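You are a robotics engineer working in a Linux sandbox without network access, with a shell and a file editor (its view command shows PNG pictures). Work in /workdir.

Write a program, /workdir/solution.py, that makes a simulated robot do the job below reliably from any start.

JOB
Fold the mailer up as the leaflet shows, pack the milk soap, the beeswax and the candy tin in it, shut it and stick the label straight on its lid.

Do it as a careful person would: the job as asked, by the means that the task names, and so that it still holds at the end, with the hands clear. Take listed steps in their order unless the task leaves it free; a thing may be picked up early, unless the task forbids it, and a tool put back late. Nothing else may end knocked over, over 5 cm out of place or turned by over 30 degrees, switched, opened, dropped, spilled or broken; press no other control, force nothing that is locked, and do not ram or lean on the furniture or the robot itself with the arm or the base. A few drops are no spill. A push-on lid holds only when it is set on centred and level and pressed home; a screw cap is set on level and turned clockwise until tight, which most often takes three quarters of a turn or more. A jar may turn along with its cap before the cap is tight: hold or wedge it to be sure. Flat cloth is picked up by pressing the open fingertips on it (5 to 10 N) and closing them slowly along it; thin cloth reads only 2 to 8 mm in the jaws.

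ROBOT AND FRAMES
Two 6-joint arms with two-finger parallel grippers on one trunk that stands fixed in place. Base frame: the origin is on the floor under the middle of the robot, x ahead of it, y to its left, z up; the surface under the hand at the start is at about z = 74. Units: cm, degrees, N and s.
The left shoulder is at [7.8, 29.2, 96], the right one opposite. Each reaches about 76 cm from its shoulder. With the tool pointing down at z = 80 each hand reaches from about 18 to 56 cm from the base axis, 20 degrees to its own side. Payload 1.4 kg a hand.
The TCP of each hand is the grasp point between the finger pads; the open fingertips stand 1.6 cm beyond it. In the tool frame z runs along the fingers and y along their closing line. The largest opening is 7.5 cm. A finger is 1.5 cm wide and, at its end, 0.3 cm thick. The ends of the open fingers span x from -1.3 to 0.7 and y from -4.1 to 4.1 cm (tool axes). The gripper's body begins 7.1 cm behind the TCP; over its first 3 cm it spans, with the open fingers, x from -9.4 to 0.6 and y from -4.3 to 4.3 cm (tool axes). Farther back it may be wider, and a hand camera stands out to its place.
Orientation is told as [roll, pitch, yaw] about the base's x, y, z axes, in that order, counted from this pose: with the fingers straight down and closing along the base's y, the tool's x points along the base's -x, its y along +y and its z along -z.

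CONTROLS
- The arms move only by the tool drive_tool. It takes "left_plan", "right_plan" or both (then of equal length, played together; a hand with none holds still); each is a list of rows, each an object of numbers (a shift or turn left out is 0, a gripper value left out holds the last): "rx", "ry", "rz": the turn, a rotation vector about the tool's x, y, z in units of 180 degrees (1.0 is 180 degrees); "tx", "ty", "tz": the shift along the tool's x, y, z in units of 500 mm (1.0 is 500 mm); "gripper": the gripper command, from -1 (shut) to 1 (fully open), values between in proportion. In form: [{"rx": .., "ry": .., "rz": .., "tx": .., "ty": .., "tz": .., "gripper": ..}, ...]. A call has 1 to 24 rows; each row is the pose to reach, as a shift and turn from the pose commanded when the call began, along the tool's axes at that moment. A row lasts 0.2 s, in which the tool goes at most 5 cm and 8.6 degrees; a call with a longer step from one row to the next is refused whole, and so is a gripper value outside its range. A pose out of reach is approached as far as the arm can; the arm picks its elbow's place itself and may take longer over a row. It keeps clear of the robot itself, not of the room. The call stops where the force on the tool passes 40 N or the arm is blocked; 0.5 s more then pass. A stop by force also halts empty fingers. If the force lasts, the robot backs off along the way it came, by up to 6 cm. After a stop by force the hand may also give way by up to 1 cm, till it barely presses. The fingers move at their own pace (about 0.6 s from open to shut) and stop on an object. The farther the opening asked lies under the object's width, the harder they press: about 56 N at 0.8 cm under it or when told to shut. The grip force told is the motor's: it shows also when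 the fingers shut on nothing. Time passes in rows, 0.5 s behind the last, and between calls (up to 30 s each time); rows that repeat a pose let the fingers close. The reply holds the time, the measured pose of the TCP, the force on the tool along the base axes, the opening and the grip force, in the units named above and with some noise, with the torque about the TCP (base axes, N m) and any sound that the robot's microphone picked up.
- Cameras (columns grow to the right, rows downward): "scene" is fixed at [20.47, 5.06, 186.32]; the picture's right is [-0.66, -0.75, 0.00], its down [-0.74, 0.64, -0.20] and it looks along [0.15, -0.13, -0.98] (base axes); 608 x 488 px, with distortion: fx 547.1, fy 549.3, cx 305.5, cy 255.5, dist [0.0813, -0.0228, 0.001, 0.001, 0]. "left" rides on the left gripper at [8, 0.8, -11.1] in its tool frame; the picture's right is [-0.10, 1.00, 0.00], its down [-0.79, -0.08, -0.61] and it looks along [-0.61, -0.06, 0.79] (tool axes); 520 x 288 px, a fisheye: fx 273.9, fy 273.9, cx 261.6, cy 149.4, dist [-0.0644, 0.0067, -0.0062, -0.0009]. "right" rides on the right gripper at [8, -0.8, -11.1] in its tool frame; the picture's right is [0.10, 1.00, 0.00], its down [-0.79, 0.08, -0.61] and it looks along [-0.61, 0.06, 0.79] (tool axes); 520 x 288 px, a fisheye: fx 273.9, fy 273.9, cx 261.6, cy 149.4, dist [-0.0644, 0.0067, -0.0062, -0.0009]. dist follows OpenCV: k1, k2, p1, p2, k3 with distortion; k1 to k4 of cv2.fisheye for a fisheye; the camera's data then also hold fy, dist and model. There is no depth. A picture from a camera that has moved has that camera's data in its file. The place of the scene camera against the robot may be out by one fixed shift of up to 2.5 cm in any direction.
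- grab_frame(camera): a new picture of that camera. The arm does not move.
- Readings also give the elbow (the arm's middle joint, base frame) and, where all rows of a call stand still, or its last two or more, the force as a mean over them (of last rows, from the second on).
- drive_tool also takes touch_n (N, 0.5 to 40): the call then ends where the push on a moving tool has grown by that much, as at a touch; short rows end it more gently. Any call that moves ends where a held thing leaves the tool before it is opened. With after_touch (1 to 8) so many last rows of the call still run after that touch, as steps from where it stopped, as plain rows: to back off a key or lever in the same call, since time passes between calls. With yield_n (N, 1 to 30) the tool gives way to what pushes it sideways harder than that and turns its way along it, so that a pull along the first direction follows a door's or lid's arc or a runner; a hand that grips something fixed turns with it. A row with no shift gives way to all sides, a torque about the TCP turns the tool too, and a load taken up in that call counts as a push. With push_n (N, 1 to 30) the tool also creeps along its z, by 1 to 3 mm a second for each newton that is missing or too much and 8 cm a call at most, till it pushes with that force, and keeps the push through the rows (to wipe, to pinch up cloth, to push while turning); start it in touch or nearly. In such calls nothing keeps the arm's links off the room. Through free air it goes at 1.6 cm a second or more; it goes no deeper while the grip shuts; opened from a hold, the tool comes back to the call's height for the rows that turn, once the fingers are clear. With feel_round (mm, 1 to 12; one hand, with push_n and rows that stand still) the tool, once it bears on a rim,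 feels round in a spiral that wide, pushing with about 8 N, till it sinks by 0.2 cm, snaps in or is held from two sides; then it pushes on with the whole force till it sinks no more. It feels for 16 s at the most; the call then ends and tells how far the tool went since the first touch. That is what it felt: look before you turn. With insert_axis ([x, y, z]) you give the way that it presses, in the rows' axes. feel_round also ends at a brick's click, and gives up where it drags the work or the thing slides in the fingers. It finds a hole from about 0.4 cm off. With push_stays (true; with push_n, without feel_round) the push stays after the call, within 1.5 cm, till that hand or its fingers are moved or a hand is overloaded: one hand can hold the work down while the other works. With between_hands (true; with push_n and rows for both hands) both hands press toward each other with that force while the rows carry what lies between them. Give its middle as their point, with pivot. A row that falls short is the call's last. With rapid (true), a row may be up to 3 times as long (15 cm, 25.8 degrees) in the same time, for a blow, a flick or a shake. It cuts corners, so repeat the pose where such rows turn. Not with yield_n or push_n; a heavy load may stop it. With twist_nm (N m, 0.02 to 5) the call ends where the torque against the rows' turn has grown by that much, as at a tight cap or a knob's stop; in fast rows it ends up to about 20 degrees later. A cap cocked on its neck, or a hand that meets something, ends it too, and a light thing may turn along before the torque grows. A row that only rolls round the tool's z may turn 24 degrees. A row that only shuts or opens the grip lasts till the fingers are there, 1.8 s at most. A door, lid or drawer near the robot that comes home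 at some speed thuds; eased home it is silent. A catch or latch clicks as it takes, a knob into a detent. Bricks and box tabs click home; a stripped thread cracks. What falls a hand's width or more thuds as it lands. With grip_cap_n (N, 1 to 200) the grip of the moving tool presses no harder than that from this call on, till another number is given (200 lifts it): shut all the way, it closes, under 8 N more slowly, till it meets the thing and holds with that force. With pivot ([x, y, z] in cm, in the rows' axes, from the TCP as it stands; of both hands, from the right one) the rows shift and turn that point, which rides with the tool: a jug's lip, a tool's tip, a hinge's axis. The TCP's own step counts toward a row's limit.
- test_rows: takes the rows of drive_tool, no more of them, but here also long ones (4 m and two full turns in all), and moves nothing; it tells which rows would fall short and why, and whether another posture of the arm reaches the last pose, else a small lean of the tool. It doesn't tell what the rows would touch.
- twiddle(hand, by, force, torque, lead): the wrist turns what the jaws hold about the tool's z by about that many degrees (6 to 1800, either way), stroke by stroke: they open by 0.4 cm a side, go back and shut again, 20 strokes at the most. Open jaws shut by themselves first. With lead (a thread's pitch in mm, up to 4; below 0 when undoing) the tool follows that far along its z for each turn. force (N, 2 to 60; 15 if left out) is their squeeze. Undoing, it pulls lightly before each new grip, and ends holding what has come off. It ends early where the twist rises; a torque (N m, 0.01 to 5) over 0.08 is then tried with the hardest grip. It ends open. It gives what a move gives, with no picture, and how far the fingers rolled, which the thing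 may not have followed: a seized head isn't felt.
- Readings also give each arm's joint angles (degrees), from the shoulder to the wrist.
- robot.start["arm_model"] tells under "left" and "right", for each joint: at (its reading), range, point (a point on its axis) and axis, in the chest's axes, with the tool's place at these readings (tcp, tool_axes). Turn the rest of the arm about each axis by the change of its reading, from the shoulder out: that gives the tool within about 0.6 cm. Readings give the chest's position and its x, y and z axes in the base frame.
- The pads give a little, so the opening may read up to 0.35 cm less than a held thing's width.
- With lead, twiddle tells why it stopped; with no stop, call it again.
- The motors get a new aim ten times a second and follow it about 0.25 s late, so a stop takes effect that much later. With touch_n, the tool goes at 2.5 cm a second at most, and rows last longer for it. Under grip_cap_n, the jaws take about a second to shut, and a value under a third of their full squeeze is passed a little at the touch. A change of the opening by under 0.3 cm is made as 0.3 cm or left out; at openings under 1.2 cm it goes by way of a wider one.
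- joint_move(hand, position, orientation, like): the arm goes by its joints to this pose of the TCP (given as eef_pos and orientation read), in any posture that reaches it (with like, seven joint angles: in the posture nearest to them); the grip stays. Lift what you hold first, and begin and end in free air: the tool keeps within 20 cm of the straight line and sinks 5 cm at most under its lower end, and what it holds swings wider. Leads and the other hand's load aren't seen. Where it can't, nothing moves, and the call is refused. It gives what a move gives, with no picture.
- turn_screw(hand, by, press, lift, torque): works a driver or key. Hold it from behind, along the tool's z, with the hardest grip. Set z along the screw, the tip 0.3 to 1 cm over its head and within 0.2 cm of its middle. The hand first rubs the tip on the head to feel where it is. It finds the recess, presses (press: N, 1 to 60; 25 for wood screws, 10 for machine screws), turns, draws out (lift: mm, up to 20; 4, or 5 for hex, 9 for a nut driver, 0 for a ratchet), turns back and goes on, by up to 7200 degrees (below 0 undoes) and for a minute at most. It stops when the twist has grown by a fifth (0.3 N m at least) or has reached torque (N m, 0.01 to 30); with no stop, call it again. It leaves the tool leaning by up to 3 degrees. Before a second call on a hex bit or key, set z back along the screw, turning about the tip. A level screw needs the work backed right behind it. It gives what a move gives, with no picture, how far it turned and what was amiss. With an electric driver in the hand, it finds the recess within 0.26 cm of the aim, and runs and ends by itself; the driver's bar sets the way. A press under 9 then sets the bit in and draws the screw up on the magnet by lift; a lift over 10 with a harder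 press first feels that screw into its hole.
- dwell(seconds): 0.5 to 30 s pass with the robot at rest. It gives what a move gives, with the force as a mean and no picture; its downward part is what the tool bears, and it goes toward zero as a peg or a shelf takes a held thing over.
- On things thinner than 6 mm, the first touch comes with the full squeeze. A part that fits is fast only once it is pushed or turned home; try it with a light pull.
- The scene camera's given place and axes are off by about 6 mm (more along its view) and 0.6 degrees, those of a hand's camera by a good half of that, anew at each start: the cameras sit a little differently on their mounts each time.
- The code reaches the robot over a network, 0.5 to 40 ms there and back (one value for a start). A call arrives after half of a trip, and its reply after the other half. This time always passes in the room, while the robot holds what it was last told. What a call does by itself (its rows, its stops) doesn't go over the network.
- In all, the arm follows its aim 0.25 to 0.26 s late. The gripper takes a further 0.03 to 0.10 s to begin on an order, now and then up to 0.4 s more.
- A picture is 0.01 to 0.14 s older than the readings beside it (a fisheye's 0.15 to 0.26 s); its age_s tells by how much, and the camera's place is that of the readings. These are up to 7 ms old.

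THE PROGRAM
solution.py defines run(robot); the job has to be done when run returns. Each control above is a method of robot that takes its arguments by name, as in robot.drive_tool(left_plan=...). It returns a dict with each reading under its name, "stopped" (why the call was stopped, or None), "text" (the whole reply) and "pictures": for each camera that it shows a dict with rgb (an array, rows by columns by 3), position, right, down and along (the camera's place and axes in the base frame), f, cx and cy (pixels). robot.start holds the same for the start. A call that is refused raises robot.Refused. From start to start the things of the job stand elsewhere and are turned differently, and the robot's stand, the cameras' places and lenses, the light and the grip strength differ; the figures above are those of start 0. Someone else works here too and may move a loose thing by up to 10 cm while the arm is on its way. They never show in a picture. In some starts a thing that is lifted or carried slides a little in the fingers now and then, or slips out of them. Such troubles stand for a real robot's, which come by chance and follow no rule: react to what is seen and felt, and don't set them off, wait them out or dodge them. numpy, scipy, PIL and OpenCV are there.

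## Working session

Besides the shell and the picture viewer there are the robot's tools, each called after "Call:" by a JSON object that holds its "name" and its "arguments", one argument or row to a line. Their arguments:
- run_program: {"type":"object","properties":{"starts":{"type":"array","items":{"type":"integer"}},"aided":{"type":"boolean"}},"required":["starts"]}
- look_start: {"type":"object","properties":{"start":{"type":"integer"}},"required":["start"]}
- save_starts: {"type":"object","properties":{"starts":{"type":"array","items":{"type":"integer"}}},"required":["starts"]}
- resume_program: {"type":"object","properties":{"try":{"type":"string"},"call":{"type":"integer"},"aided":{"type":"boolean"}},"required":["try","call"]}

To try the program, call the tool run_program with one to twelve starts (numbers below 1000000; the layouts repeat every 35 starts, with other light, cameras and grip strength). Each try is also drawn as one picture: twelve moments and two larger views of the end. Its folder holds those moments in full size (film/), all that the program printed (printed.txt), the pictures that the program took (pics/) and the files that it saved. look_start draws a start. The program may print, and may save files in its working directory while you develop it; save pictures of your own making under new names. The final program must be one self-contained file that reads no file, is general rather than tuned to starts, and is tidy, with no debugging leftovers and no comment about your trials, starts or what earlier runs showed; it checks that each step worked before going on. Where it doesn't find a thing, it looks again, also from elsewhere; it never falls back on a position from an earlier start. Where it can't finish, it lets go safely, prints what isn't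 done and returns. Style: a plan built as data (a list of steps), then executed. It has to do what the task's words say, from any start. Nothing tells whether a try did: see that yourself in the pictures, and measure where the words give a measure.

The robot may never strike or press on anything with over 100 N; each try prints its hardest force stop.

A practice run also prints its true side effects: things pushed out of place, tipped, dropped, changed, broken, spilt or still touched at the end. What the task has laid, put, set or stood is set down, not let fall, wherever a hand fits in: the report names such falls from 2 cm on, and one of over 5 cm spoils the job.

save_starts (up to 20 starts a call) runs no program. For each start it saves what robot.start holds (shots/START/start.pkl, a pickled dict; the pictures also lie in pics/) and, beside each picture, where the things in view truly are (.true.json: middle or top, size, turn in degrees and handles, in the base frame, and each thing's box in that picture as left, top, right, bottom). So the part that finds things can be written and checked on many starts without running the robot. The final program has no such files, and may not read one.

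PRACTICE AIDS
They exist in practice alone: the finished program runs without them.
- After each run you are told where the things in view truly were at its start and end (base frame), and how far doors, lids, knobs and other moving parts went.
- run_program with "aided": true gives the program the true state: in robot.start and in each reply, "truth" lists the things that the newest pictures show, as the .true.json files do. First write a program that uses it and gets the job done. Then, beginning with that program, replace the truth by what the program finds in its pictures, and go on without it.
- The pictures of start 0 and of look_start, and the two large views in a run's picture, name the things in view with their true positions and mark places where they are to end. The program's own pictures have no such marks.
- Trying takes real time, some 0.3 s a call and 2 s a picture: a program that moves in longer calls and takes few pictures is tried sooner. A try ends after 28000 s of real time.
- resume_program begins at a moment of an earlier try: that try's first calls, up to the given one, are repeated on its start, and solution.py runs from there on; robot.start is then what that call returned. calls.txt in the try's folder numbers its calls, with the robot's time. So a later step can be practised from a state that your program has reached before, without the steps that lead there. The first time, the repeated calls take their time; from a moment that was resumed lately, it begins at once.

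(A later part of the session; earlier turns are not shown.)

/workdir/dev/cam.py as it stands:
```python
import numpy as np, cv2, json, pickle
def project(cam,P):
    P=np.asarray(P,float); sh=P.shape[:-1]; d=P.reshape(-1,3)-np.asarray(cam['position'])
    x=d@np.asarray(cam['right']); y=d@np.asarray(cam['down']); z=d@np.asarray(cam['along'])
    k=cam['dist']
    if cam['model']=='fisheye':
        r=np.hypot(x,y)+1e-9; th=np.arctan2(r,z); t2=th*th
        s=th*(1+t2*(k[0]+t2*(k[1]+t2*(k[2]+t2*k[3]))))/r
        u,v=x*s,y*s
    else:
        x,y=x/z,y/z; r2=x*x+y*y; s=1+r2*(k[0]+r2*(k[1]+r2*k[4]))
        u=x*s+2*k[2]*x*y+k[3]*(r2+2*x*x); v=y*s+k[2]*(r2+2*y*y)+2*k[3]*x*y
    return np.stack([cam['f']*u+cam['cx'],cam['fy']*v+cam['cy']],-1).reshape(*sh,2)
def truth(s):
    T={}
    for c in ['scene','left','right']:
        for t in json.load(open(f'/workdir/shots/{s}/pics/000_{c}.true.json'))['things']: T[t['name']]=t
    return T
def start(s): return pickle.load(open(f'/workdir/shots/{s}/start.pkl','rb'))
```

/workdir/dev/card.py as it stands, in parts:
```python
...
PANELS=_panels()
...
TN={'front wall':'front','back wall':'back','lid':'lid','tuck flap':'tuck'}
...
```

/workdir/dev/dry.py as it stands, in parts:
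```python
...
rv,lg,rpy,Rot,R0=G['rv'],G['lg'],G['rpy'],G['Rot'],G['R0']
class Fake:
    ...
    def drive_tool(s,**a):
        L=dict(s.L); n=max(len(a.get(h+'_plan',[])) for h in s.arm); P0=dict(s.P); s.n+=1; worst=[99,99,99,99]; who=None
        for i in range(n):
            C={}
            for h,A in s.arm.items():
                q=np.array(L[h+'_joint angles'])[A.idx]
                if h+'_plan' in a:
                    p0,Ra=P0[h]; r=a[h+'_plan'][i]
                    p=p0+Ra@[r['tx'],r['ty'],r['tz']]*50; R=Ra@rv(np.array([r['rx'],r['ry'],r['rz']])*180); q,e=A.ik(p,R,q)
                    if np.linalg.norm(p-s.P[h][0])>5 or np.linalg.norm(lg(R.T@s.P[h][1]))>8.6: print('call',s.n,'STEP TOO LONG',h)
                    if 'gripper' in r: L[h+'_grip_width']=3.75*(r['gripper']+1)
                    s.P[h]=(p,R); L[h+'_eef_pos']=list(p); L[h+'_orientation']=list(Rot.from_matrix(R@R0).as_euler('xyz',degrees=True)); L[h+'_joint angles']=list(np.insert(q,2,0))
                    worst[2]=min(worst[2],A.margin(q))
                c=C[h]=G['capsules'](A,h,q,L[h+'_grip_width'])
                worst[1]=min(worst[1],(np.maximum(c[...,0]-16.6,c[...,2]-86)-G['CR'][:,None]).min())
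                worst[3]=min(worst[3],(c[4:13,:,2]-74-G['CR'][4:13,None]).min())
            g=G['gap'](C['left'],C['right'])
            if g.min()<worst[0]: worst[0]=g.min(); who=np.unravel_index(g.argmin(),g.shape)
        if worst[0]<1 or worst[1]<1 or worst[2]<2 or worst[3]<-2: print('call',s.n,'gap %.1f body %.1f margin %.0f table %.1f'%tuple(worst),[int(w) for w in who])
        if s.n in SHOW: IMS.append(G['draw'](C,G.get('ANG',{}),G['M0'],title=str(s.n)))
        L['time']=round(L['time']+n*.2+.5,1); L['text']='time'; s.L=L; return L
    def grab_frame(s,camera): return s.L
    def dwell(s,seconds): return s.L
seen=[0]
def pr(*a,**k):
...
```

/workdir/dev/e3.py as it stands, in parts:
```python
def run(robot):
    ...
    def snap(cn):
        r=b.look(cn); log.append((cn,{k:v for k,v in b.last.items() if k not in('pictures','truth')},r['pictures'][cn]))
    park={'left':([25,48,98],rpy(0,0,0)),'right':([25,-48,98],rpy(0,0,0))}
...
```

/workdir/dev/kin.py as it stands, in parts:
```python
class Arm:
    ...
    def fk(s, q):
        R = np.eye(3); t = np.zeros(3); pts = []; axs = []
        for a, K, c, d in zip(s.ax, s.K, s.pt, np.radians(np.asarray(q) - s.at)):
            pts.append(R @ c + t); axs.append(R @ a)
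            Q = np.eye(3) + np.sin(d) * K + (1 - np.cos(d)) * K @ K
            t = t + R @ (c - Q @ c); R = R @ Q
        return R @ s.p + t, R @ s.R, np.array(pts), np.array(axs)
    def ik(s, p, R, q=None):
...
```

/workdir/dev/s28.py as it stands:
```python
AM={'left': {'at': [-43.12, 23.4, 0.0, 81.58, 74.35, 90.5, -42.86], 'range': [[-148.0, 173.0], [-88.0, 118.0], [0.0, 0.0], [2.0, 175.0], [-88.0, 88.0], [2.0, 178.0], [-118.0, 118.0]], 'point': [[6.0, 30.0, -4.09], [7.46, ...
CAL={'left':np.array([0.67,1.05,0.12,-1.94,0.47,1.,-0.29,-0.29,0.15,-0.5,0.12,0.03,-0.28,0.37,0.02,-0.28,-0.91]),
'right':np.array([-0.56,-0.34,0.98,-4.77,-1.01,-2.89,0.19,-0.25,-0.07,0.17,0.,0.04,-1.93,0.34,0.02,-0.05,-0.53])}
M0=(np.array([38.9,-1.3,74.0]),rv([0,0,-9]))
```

Call:
{"name": "run_program", "arguments": {
  "starts": [28],
  "aided": true
}}

```text
start 28: the program ran to its end; ended at 43 s after 25 calls; force stops 0; side effects: order box is still touched; picture: runs/023_start28/film.png
truly, at the start (base frame, cm): mailer middle [38.9, -1.3, 74.1], turned -99.0 degrees; milk soap middle [42.3, 24.6, 75.0], turned -20.0 degrees; mailer inside top [39.3, -1.3, 74.3], turned -99.0 degrees; beeswax middle [56.7, 21.8, 74.8], turned -180.0 degrees; candy tin middle [59.3, 37.0, 74.9], turned -98.0 degrees; label middle [55.8, -31.3, 81.5], turned -74.0 degrees; mailer right inner wall middle [35.9, -20.8, 74.1], turned to 0.0 degrees (shut 90.0, open 0.0); mailer right wall top middle [36.5, -17.3, 74.1], turned to 0.0 degrees (shut 90.0, open 0.0); mailer right outer wall middle [37.0, -13.7, 74.1], turned to -0.0 degrees (shut 90.0, open 0.0); label feeder middle [59.4, -30.2, 77.7], turned -74.0 degrees; mailer right front ear middle [28.5, -11.3, 74.1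], turned to -0.0 degrees (shut 90.0, open 0.0); mailer right back ear middle [45.8, -14.0, 74.1], turned to 0.0 degrees (shut 90.0, open 0.0)
truly, at the end (base frame, cm): mailer middle [38.9, -1.3, 74.1], turned -99.0 degrees; milk soap middle [42.3, 24.6, 75.0], turned -20.0 degrees; mailer inside top [39.3, -1.3, 74.3], turned -99.0 degrees; beeswax middle [56.7, 21.8, 74.8], turned -180.0 degrees; candy tin middle [59.3, 37.0, 74.9], turned -98.0 degrees; label middle [55.8, -31.3, 81.5], turned -74.0 degrees; mailer right inner wall middle [36.1, -20.0, 78.1], turned to 1.3 degrees (shut 90.0, open 0.0); mailer front wall middle [30.1, 0.0, 74.1], turned to 0.0 degrees (shut 90.0, open 0.0); mailer back wall middle [47.7, -2.6, 74.1], turned to 0.0 degrees (shut 90.0, open 0.0); mailer right wall top middle [36.6, -16.8, 76.7], turned to 1.2 degrees (shut 90.0, open 0.0); mailer left outer wall middle [40.8, 11.2, 74.1], turned to 0.0 degrees (shut 90.0, open 0.0); mailer left front ear middle [32.0, 11.4, 74.1], turned to 0.0 degrees (shut 90.0, open 0.0); mailer right outer wall middle [37.1, -13.5, 75.4], turned to 21.6 degrees (shut 90.0, open 0.0); mailer left back ear middle [49.3, 8.8, 74.1], turned to 0.0 degrees (shut 90.0, open 0.0); mailer right front ear middle [28.5, -11.3, 74.1], turned to 0.0 degrees (shut 90.0, open 0.0); mailer left wall top middle [41.3, 14.7, 74.1], turned to -0.0 degrees (shut 90.0, open 0.0)
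truly, parts that move: mailer right inner wall turns from 90 (shut) to 0 (open) degrees: 0 at the start, 0 to 10.6 on the way, 1.3 at the end; mailer right wall top turns from 90 (shut) to 0 (open) degrees: 0 at the start, 0 to 11.4 on the way, 1.2 at the end; mailer right outer wall turns from 90 (shut) to 0 (open) degrees: -0 at the start, -0 to 52.5 on the way, 21.6 at the end; mailer right front ear turns from 90 (shut) to 0 (open) degrees: -0 at the start, -0 to -0 on the way, 0 at the end; mailer right back ear turns from 90 (shut) to 0 (open) degrees: 0 at the start, 0 to 0 on the way, 0 at the end; mailer left inner wall turns from 90 (shut) to 0 (open) degrees: 0 at the start, 0 to 0 on the way, 0 at the end; mailer left front ear turns from 90 (shut) to 0 (open) degrees: -0 at the start, -0 to -0 on the way, 0 at the end; mailer left wall top turns from 90 (shut) to 0 (open) degrees: 0 at the start, 0 to 0 on the way, -0 at the end
up A [-22.37   1.49] B [-22.37   1.49] edge [-22.72   1.55] [3.6, 3.2, 2.9] F [-4.41 -1.5 ]
(5, 0, 10) A [-22.33   1.67] B [-22.57   1.67] edge [-22.67   1.8 ] [3.6, 4.3, 4.0] F [-6.42  1.2 ]
(5, 15, 10) A [-22.32   1.66] B [-22.51   1.3 ] edge [-22.67   1.79] [3.3, 4.6, 4.2] F [-5.3 -0.5]
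(5, 35, 10) A [-22.34   1.71] B [-22.46   0.92] edge [-22.67   1.82] [3.3, 4.7, 4.4] F [-4.65 -0.7 ]
(15, 35, 10) A [-22.32   1.77] B [-22.3   1. ] edge [-22.66   1.84] [3.3, 4.8, 4.5] F [-4.3  1.3]
(30, 35, 10) A [-22.35   1.57] B [-22.15   0.88] edge [-22.69   1.61] [2.3, 4.8, 4.5] F [-4.62  1.6 ]
(30, 35, 0) A [-21.54   1.9 ] B [-21.15   1.22] edge [-22.44   3.05] [7.7, 5.7, 5.3] F [-2.21  0.1 ]
(30, 35, -10) A [-21.34   2.3 ] B [-20.75   1.61] edge [-22.19   3.85] [9.3, 7.8, 7.2] F [-4.17  0.7 ]
(-22, 2) A [-21.57   2.01] B [-21.2    1.57] edge [-22.44   3.05] [8.1, 5.3, 4.9] F [ 0.55 -0.1 ]
(-21, 3) A [-20.61   2.96] B [-20.24   2.51] edge [-22.03   4.39] [12.3, 7.3, 6.5] F [-1.77 -1.2 ]
(-19.5, 4) A [-19.66   3.69] B [-19.27   3.24] edge [-21.41   5.61] [14.1, 11.4, 10.6] F [-1.6 -0.8]
(-18, 5) A [-17.67   5.01] B [-17.3    4.57] edge [-20.23   7.74] [25.3, 10.8, 9.9] F [-1.03 -2.5 ]
(-16, 5.5) A [-15.94   5.51] B [-15.57   5.06] edge [-19.18   9.24] [36.9, 7.1, 5.9] F [-0.69 -1.  ]
(-14, 6) A [-13.83   5.96] B [-13.46   5.51] edge [-17.3   10.99] [52.5, 2.2, 1.4] F [-2.33 -2.  ]
    T: M [38.9, -1.3, 74.1] -99.0 t0 inR 1 outR 22 topR 1
    T: M [38.9, -1.3, 74.1] -99.0 t0 inR 1 outR 22 topR 1
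```

```bash
cd /workdir/dev
cat > lay.py <<'E'
from cam import *
import sys
ims=[]; sc=2.3
for s in range(35):
    c=start(s)['pictures']['scene']; X,Y=np.meshgrid(np.arange(100,8,-1/sc),np.arange(66,-66,-1/sc),indexing='ij')
    uv=project(c,np.stack([X,Y,74+0*X],-1)).astype(np.float32); im=cv2.remap(c['rgb'][...,::-1].copy(),uv[...,0],uv[...,1],1)
    for x in (20,40,60,80): cv2.line(im,(0,int((100-x)*sc)),(8,int((100-x)*sc)),(0,255,255),1); cv2.circle(im,(int(66*sc),int((100-x)*sc)),2,(0,0,255),-1)
    cv2.putText(im,str(s),(10,16),0,.6,(0,0,255),2); ims.append(np.pad(im,((0,2),(0,2),(0,0))))
cv2.imwrite('v.jpg',np.vstack([np.hstack(ims[k:k+5]) for k in range(0,35,5)]))
E
python3 lay.py
```

```text
(no output)
```

View /workdir/dev/v.jpg

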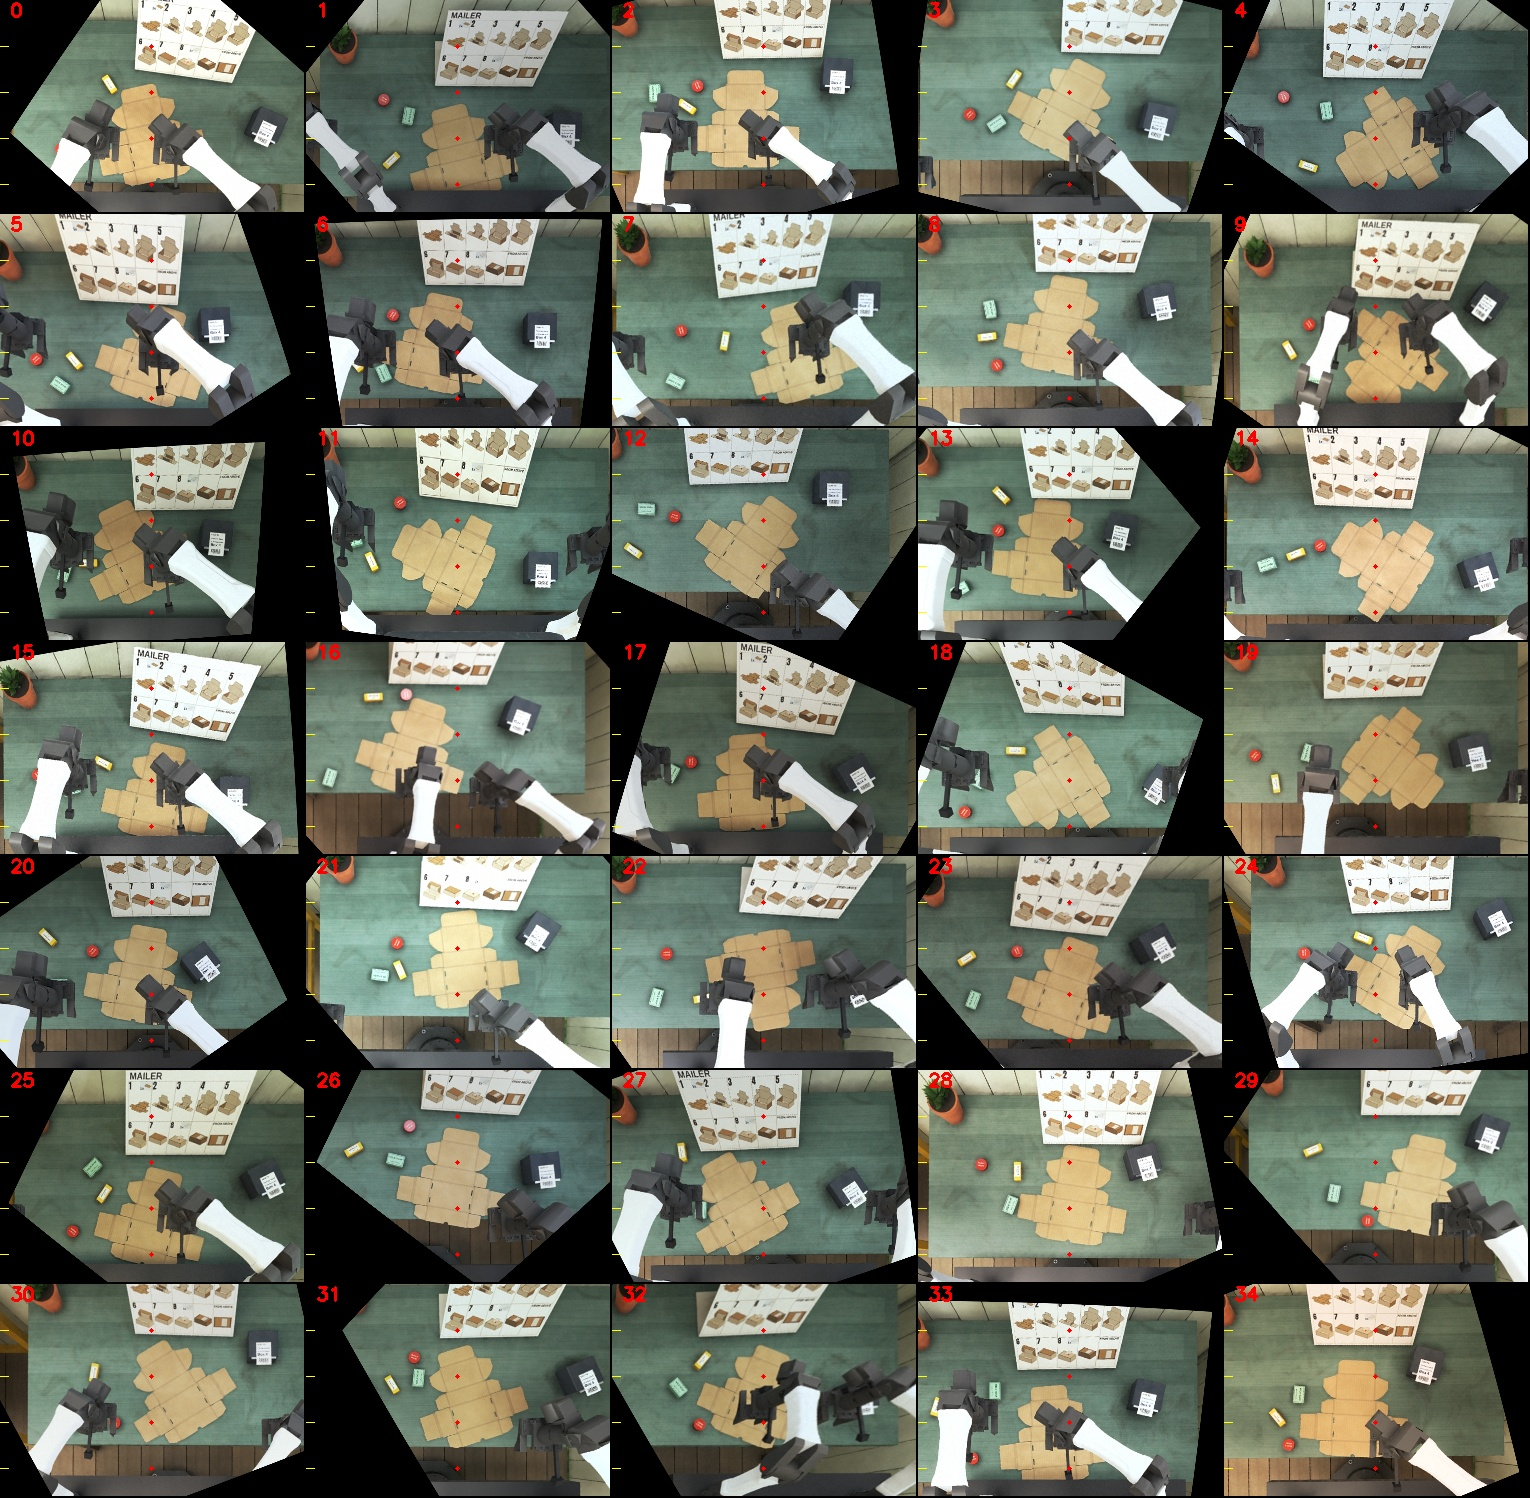

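```bash
cd /workdir/dev
cat > lib3.py <<'E'
import time, json, pickle
from collections import namedtuple
import numpy as np, cv2
from scipy.spatial.transform import Rotation as Rot
np.set_printoptions(precision=2, suppress=True, linewidth=200)
R0 = np.diag([-1.0, 1.0, -1.0])
HANDS=('left','right'); OTHER={'left':'right','right':'left'}
def rpy(r, p, y):
    return Rot.from_euler('xyz', [r, p, y], degrees=True).as_matrix() @ R0
def unit(v):
    v = np.asarray(v, float); return v / np.linalg.norm(v)
def rv(w): return Rot.from_rotvec(np.radians(np.asarray(w,float))).as_matrix()
def lg(R): return np.degrees(Rot.from_matrix(R).as_rotvec())
def cs(a): return np.cos(np.radians(a)),np.sin(np.radians(a))
TIP=np.array([0,0,1.6]); KJ=np.array([80,80,80,10,10,10.]); FR=np.array([.3,.6,.35,.3,.4,.35]); Z3=np.zeros(3); UP=np.array([0,0,1.])
Goal=namedtuple('Goal','p R w F off')
def rebase(g,off): return g._replace(p=g.p+g.R@(off-g.off),off=off)
def mix(a,b,f): return Goal(a.p+(b.p-a.p)*f,a.R@rv(lg(a.R.T@b.R)*f),a.w+(b.w-a.w)*f,a.F+(b.F-a.F)*f,a.off+(b.off-a.off)*f)
class Side:
    """u = the way a hand works, v = across it toward the robot, z up"""
    def __init__(s,o,u,v=None):
        u=unit(u); n=np.cross(UP,u); s.det=np.sign(n@(v if v is not None else [-1,0,0])); s.o=np.array(o,float); s.B=np.c_[u,n*s.det,UP]
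    def __call__(s,u,v,z,tilt=0,lean=0,yaw=0,spin=0,w=0,F=Z3,finger=0,x=0):
        R=rv([0,0,yaw])@rv([0,-tilt,0])@rv([-lean,0,0])@rv([0,0,spin])@np.array([[0,1,0],[1,0,0],[0,0,-1.]])
        return Goal(s.o+s.B@[u,v,z],s.B@R*[1,s.det,1],w,s.B@np.asarray(F,float),np.array([x,finger*w/2*s.det,0]))
class Bot:
    def __init__(s, robot, cal, M):
        s.r = robot; s.last = robot.start; s.cmd = {}; s.cal=cal; s.M=M; s.aimed={}; s.lag={}; s.qd={}
        s.arm={h:Arm(AM[h]) for h in HANDS}; s.ang={k:0 for k in PANELS}; s.things={}
        for h in HANDS: s.reset(h)
    def reset(s,h):
        s.cmd[h]=s.read(h); s.aimed[h]=Goal(*s.wpose(h),s.aimed[h].w if h in s.aimed else s.last[h+'_grip_width'],Z3,Z3); s.lag[h]=np.zeros(6); s.qd[h]=s.q(h)
    def read(s, h):
        return np.array(s.last[h + '_eef_pos'], float), rpy(*s.last[h + '_orientation'])
    def q(s,h): return s.arm[h].ik(*s.read(h),np.array(s.last[h+'_joint angles'])[s.arm[h].idx])[0]
    def wpose(s,h):
        A=s.arm[h]; x=s.cal[h]; p,R,pts,_=A.fk(s.q(h)+x[:6])
        W=rv([x[15],x[16],0]); p=W@(p-pts[0])+pts[0]+x[12:15]; R=W@R
        return p+R@TIP,R
    def joints(s,h,p,R,q):
        A=s.arm[h]; x=s.cal[h]; p=p-R@TIP
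        W=rv([x[15],x[16],0]); p=W.T@(p-x[12:15]-A.pt[0])+A.pt[0]; R=W.T@R
        lim=A.lim.copy(); A.lim=lim+x[:6,None]; q2,e=A.ik(p,R,q+x[:6]); A.lim=lim
        if e>0.3: print('UNREACHABLE',h,e,q2)
        return q2-x[:6]
    def go(s, step=4.0, turn=6.5, hold=0, opts={}, **goal):
        goal={h:(w if isinstance(w,list) else [w]) for h,w in goal.items()}
        paths={h:[] for h in goal}; cur={h:s.aimed[h] for h in goal}
        for k in range(len(next(iter(goal.values())))):
            seg={h:(cur[h] if cur[h].w!=w[k].w else rebase(cur[h],w[k].off),w[k]) for h,w in goal.items()}
            n=max(int(np.ceil(max(1,np.linalg.norm(b.p-a.p)/step,np.linalg.norm(lg(a.R.T@b.R))/turn,np.linalg.norm(b.F-a.F)/4,abs(a.w-b.w)/2))) for a,b in seg.values())
            for h,(a,b) in seg.items(): paths[h]+=[mix(a,b,i/n) for i in range(1,n+1)]; cur[h]=b
        rp={}
        for h,P in paths.items():
            A=s.arm[h]; rp[h]=[]; q0=s.qd[h]
            for g in P+[P[-1]]*hold:
                q=s.joints(h,g.p-g.R@g.off,g.R,q0); s.lag[h]=np.clip(s.lag[h]+3*(q-q0),-FR,FR); q0=q
                pp,RR,pts,ax=A.fk(q); tau=np.cross(ax,(pp+RR@(TIP+g.off)-pts)/100)@g.F
                rp[h].append((*A.fk(q+s.lag[h]+np.degrees(tau/KJ))[:2],g.w))
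            s.aimed[h]=P[-1]; s.qd[h]=q; s.r.want=dict(s.aimed) if hasattr(s.r,'arm') else None
        fine={h:[] for h in rp}; prev={h:s.cmd[h] for h in rp}
        for k in range(len(next(iter(rp.values())))):
            n=max(int(np.ceil(max(1,np.linalg.norm(P[k][0]-prev[h][0])/4.8,np.linalg.norm(lg(prev[h][1].T@P[k][1]))/8.3))) for h,P in rp.items())
            for h,P in rp.items():
                (p0,Ra),(p,R,w)=prev[h][:2],P[k]; fine[h]+=[(p0+(p-p0)*i/n,Ra@rv(lg(Ra.T@R)*i/n),w) for i in range(1,n+1)]; prev[h]=P[k]
        return s.play(fine, opts)
    def rows(s, h, poses):
        p0, Ra = s.cmd[h]; out = []
        for p, R, w in poses:
            v=np.r_[Ra.T @ (p - p0) / 50, lg(Ra.T @ R)/180, np.clip(w/3.75-1,-1,1)]
            out.append(dict(zip(('tx','ty','tz','rx','ry','rz','gripper'),map(float,v))))
        return out
    def play(s, paths, opts={}):
        n = len(next(iter(paths.values())))
        for i in range(0, n, 24):
            a = {h + '_plan': s.rows(h, P[i:i + 24]) for h, P in paths.items()}
            s.last = s.r.drive_tool(**a, **opts)
            for h, P in paths.items(): s.cmd[h] = P[i:i + 24][-1][:2]
            extra=[l for l in s.last['text'].split('\n') if not l.startswith(('time','left_','right_','chest','left joints','right joints','stops so far'))]
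            if extra: print('  >>',extra)
            if s.last['stopped'] or any('short' in l for l in extra):
                for h in paths: s.reset(h)
                break
        return s.last
    def do(s,h,*goals,**k): return s.go(**{h:list(goals)},**k)
    def raise_(s,h,dz,**k):
        g=s.aimed[h]; s.do(h,*([g._replace(F=Z3)] if g.F.any() else []),g._replace(p=g.p+UP*dz,F=Z3),**k)
    def show(s, h, tag=''):
        L = s.last; p,R=s.wpose(h); c,Q=s.M; g=s.aimed[h]; p=p+R@g.off
        print(tag, h[0], 'at', (Q.T@(p-c)).round(1),'err',(Q.T@(p-g.p)).round(1), 'F', (Q.T@L[h + '_contact_force']).round(0), 'w', L[h + '_grip_width'],end=' '); s.truth()
    def truth(s,r=None,pr=True):
        o=''
        for t in (r or s.last).get('truth',[]):
            s.things[t['name']]=t
            if t['name']=='mailer': o='M %s %s t%s'%(t['centre'],t['yaw']+90,t['tilt'])
            elif 'now' in t: s.ang[TN[t['name'][7:]]]=t['now']
        if pr: print('|',o,' '.join('%s %.0f'%(k,v) for k,v in sorted(s.ang.items()) if abs(v)>1.5))
    def sync(s):
        s.truth(pr=False)
        if 'mailer' in s.things: m=s.things['mailer']; s.M=(np.r_[m['centre'][:2],74.],rv([0,0,m['yaw']+90]))
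    def look(s, *cs):
        for c in cs: r = s.r.grab_frame(camera=c); s.truth(r,False)
        return r
    def parked(s,h): return Goal(np.array([27,42 if h=='left' else -42,96.]),R0,s.aimed[h].w,Z3,Z3)
    def park(s,*hs): s.go(**{h:s.parked(h) for h in hs or HANDS})
    def side(s,x,y,ux,uy):
        c,Q=s.M; return Side(c+Q@[x,y,0],Q@[ux,uy,0])
    def save(s,name):
        pickle.dump({k:v for k,v in s.__dict__.items() if k in('cmd','M','aimed','lag','qd','ang','things')},open(name+'.pkl','wb')); print('saved',name,'at time',s.last['time'])
E
cat > ops.py <<'E'
def drag(b,h,at,cam,dst,turn):
    c,Q=b.M; p=c+Q@[*at,0]; S=Side(Z3,[0,1,0]); G=lambda p,a,z,F=Z3:S(p[1],-p[0],74+z,spin=a-180,w=7.5,F=F)
    b.do(h,G(p,cam,8),G(p,cam,1.2)); F=[0,0,-14]
    b.do(h,G(p,cam,.28),G(p,cam,.28,F),step=.4)
    b.do(h,*[G(c+(np.r_[dst,74]-c)*f+rv([0,0,turn*f])@Q@[*at,0],cam+turn*f,.28,F) for f in np.linspace(0,1,9)[1:]],step=1.5,turn=5); b.show(h,'drag')
    b.raise_(h,1,step=.6); b.raise_(h,8); b.M=(np.r_[dst,74.],rv([0,0,turn])@Q); b.sync()
def hold(b,h,S,u,v=0,tilt=30,f=16,push=0,z=.28,w=7.5,spin=90,lean=0,over=9,**k):
    G=lambda z,F=Z3:S(u,v,z,tilt,lean,spin=spin,w=w,F=F,**k)
    b.do(h,G(over),G(z+1)); b.do(h,G(z),G(z,[push,0,-f]),step=.4)
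def scoop(b,h,S,L,v=0,C=5,lift=1.6):
    """edge lies at u=-L"""
    A=lambda u,z,F,t=5,l=0,y=0:S(u,v-.7,z,t,l,y,w=3.8,F=F,finger=-1,x=-.7); F=[C,0,.3]
    b.do(h,A(-L-1.2,9,Z3),A(-L-1.2,1.5,Z3)); b.do(h,A(-L-1.2,0,Z3),A(-L+.1,0,[0,0,-3]),A(-L+.1,0,[C,0,-3]),step=.5)
    b.do(h,A(-L+.1,0,F),A(-L+.2,lift,F),step=.3); b.show(h,'lift')
    b.do(h,*[A(-L+.2,lift,F,*o) for o in ((5,0,10),(5,35,10),(30,35,10),(30,35,0))],turn=5); b.show(h,'walk')
    b.do(h,S(-L+1.2,v,1,45,15,w=3.8,finger=-1),step=.6); b.show(h,'in')
E
cat > e15.py <<'E'
def run(robot):
    b=Bot(robot,CAL,M0); b.park(); b.look('scene')
    drag(b,'left',(0,0),110,(38,0),99)
    S=b.side(-5.65,0,1,0); H=b.side(0,0,-1,0); v=3
    hold(b,'left',H,-10,v,push=2)
    scoop(b,'right',S,6.45,v)
    b.do('right',S(-4.5,v,1.3,50,0,w=3.8,finger=-1),step=.6); b.show('right')
    b.raise_('left',2,step=1); b.show('right','free'); hold(b,'left',H,-3,v,35,20,2,over=2); b.show('right','held')
    for a,r,t in ((30,4.5,45),(60,4.5,35),(90,5,25),(105,5.2,20),(120,5.2,20)):
        c,s=cs(a); b.do('right',S(-r*c-.15*s,v,r*s,t,w=3.8,finger=-1,F=[3*s,0,3*c]),step=.8); b.show('right',a)
        if a>=90: b.do('right',S(-5,v,4,t,w=3.8,finger=-1),step=1.5); b.truth()
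    b.raise_('right',8); b.raise_('left',10); b.park(); b.look('scene'); b.truth(); b.save('front')
E
cat > mk.sh <<'E'
cd /workdir/dev; cat lib3.py kin.py card.py s28.py ops.py $1.py > ../solution.py; shift; python3 dry.py 28 "$@"
E
python3 - <<'E'
s=open('/workdir/dev/dry.py').read()
s=s.replace("IMS.append(G['draw'](C,G.get('ANG',{}),G['M0'],title=str(s.n)))","IMS.append(G['draw']({h:G['capsules'](s.arm[h],h,BOT[0].qd[h]+G['CAL'][h][:6],BOT[0].aimed[h].w)+G['CAL'][h][12:15] for h in s.arm},BOT[0].ang,BOT[0].M,title=str(s.n)))")
s=s.replace("seen=[0]","seen=[0]; BOT=[]; _i=G['Bot'].__init__\ndef _j(s,*a): _i(s,*a); BOT.append(s)\nG['Bot'].__init__=_j; G['Bot'].save=lambda s,n:None")
open('/workdir/dev/dry.py','w').write(s)
E
sed -i 's/; s.r.want=dict(s.aimed) if hasattr(s.r,.arm.) else None//' lib3.py
sh mk.sh e15 14 27
```

```text
dry ok, unreachable rows 0 time 58.2 calls 28
```

View /workdir/dev/v.jpg

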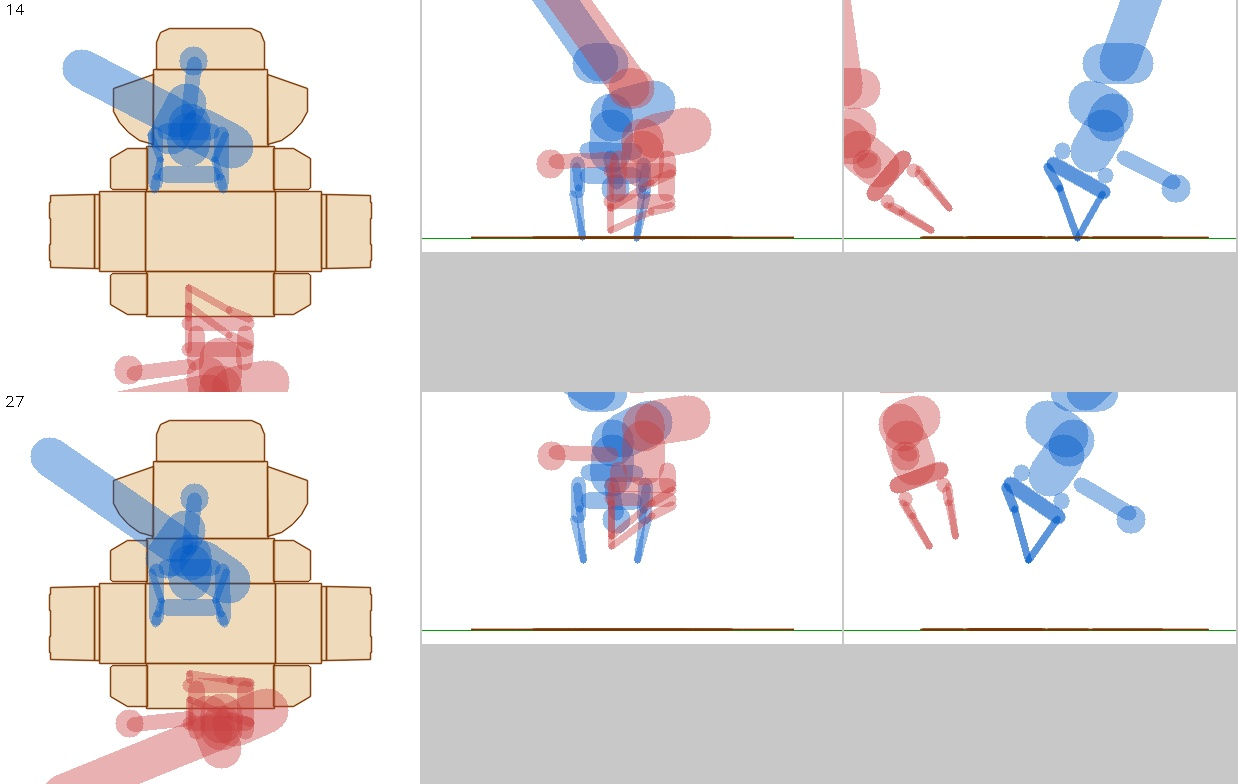

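```bash
cd /workdir && ls dev && cat dev/mk.sh
```

```text
cal2.pkl
cal27.pkl
cal28.pkl
calfit.py
calfit2.py
calfit3.py
calfit4.py
cam.py
caps.npy
card.py
chk.py
col.pkl
colchk.py
colfit.py
colfit2.py
colfit3.py
colfit4.py
colfit5.py
dry.py
e1.py
e10.py
e11.py
e12.py
e13.py
e14.py
e15.py
e2.py
e3.py
e4.py
e5.py
e6.py
e7.py
e8.py
e9.py
flat.py
geo.py
geom.py
kfit.py
kin.py
lay.py
leaf.png
lib0.py
lib1.py
lib2.py
lib3.py
log.pkl
m0.jpg
m1.jpg
m2.jpg
mk.sh
mont.py
ops.py
ortho.png
ortho.py
prof.py
s28.py
summ.py
v.jpg
viz.py
cd /workdir/dev; cat lib3.py kin.py card.py s28.py ops.py $1.py > ../solution.py; shift; python3 dry.py 28 "$@"
```

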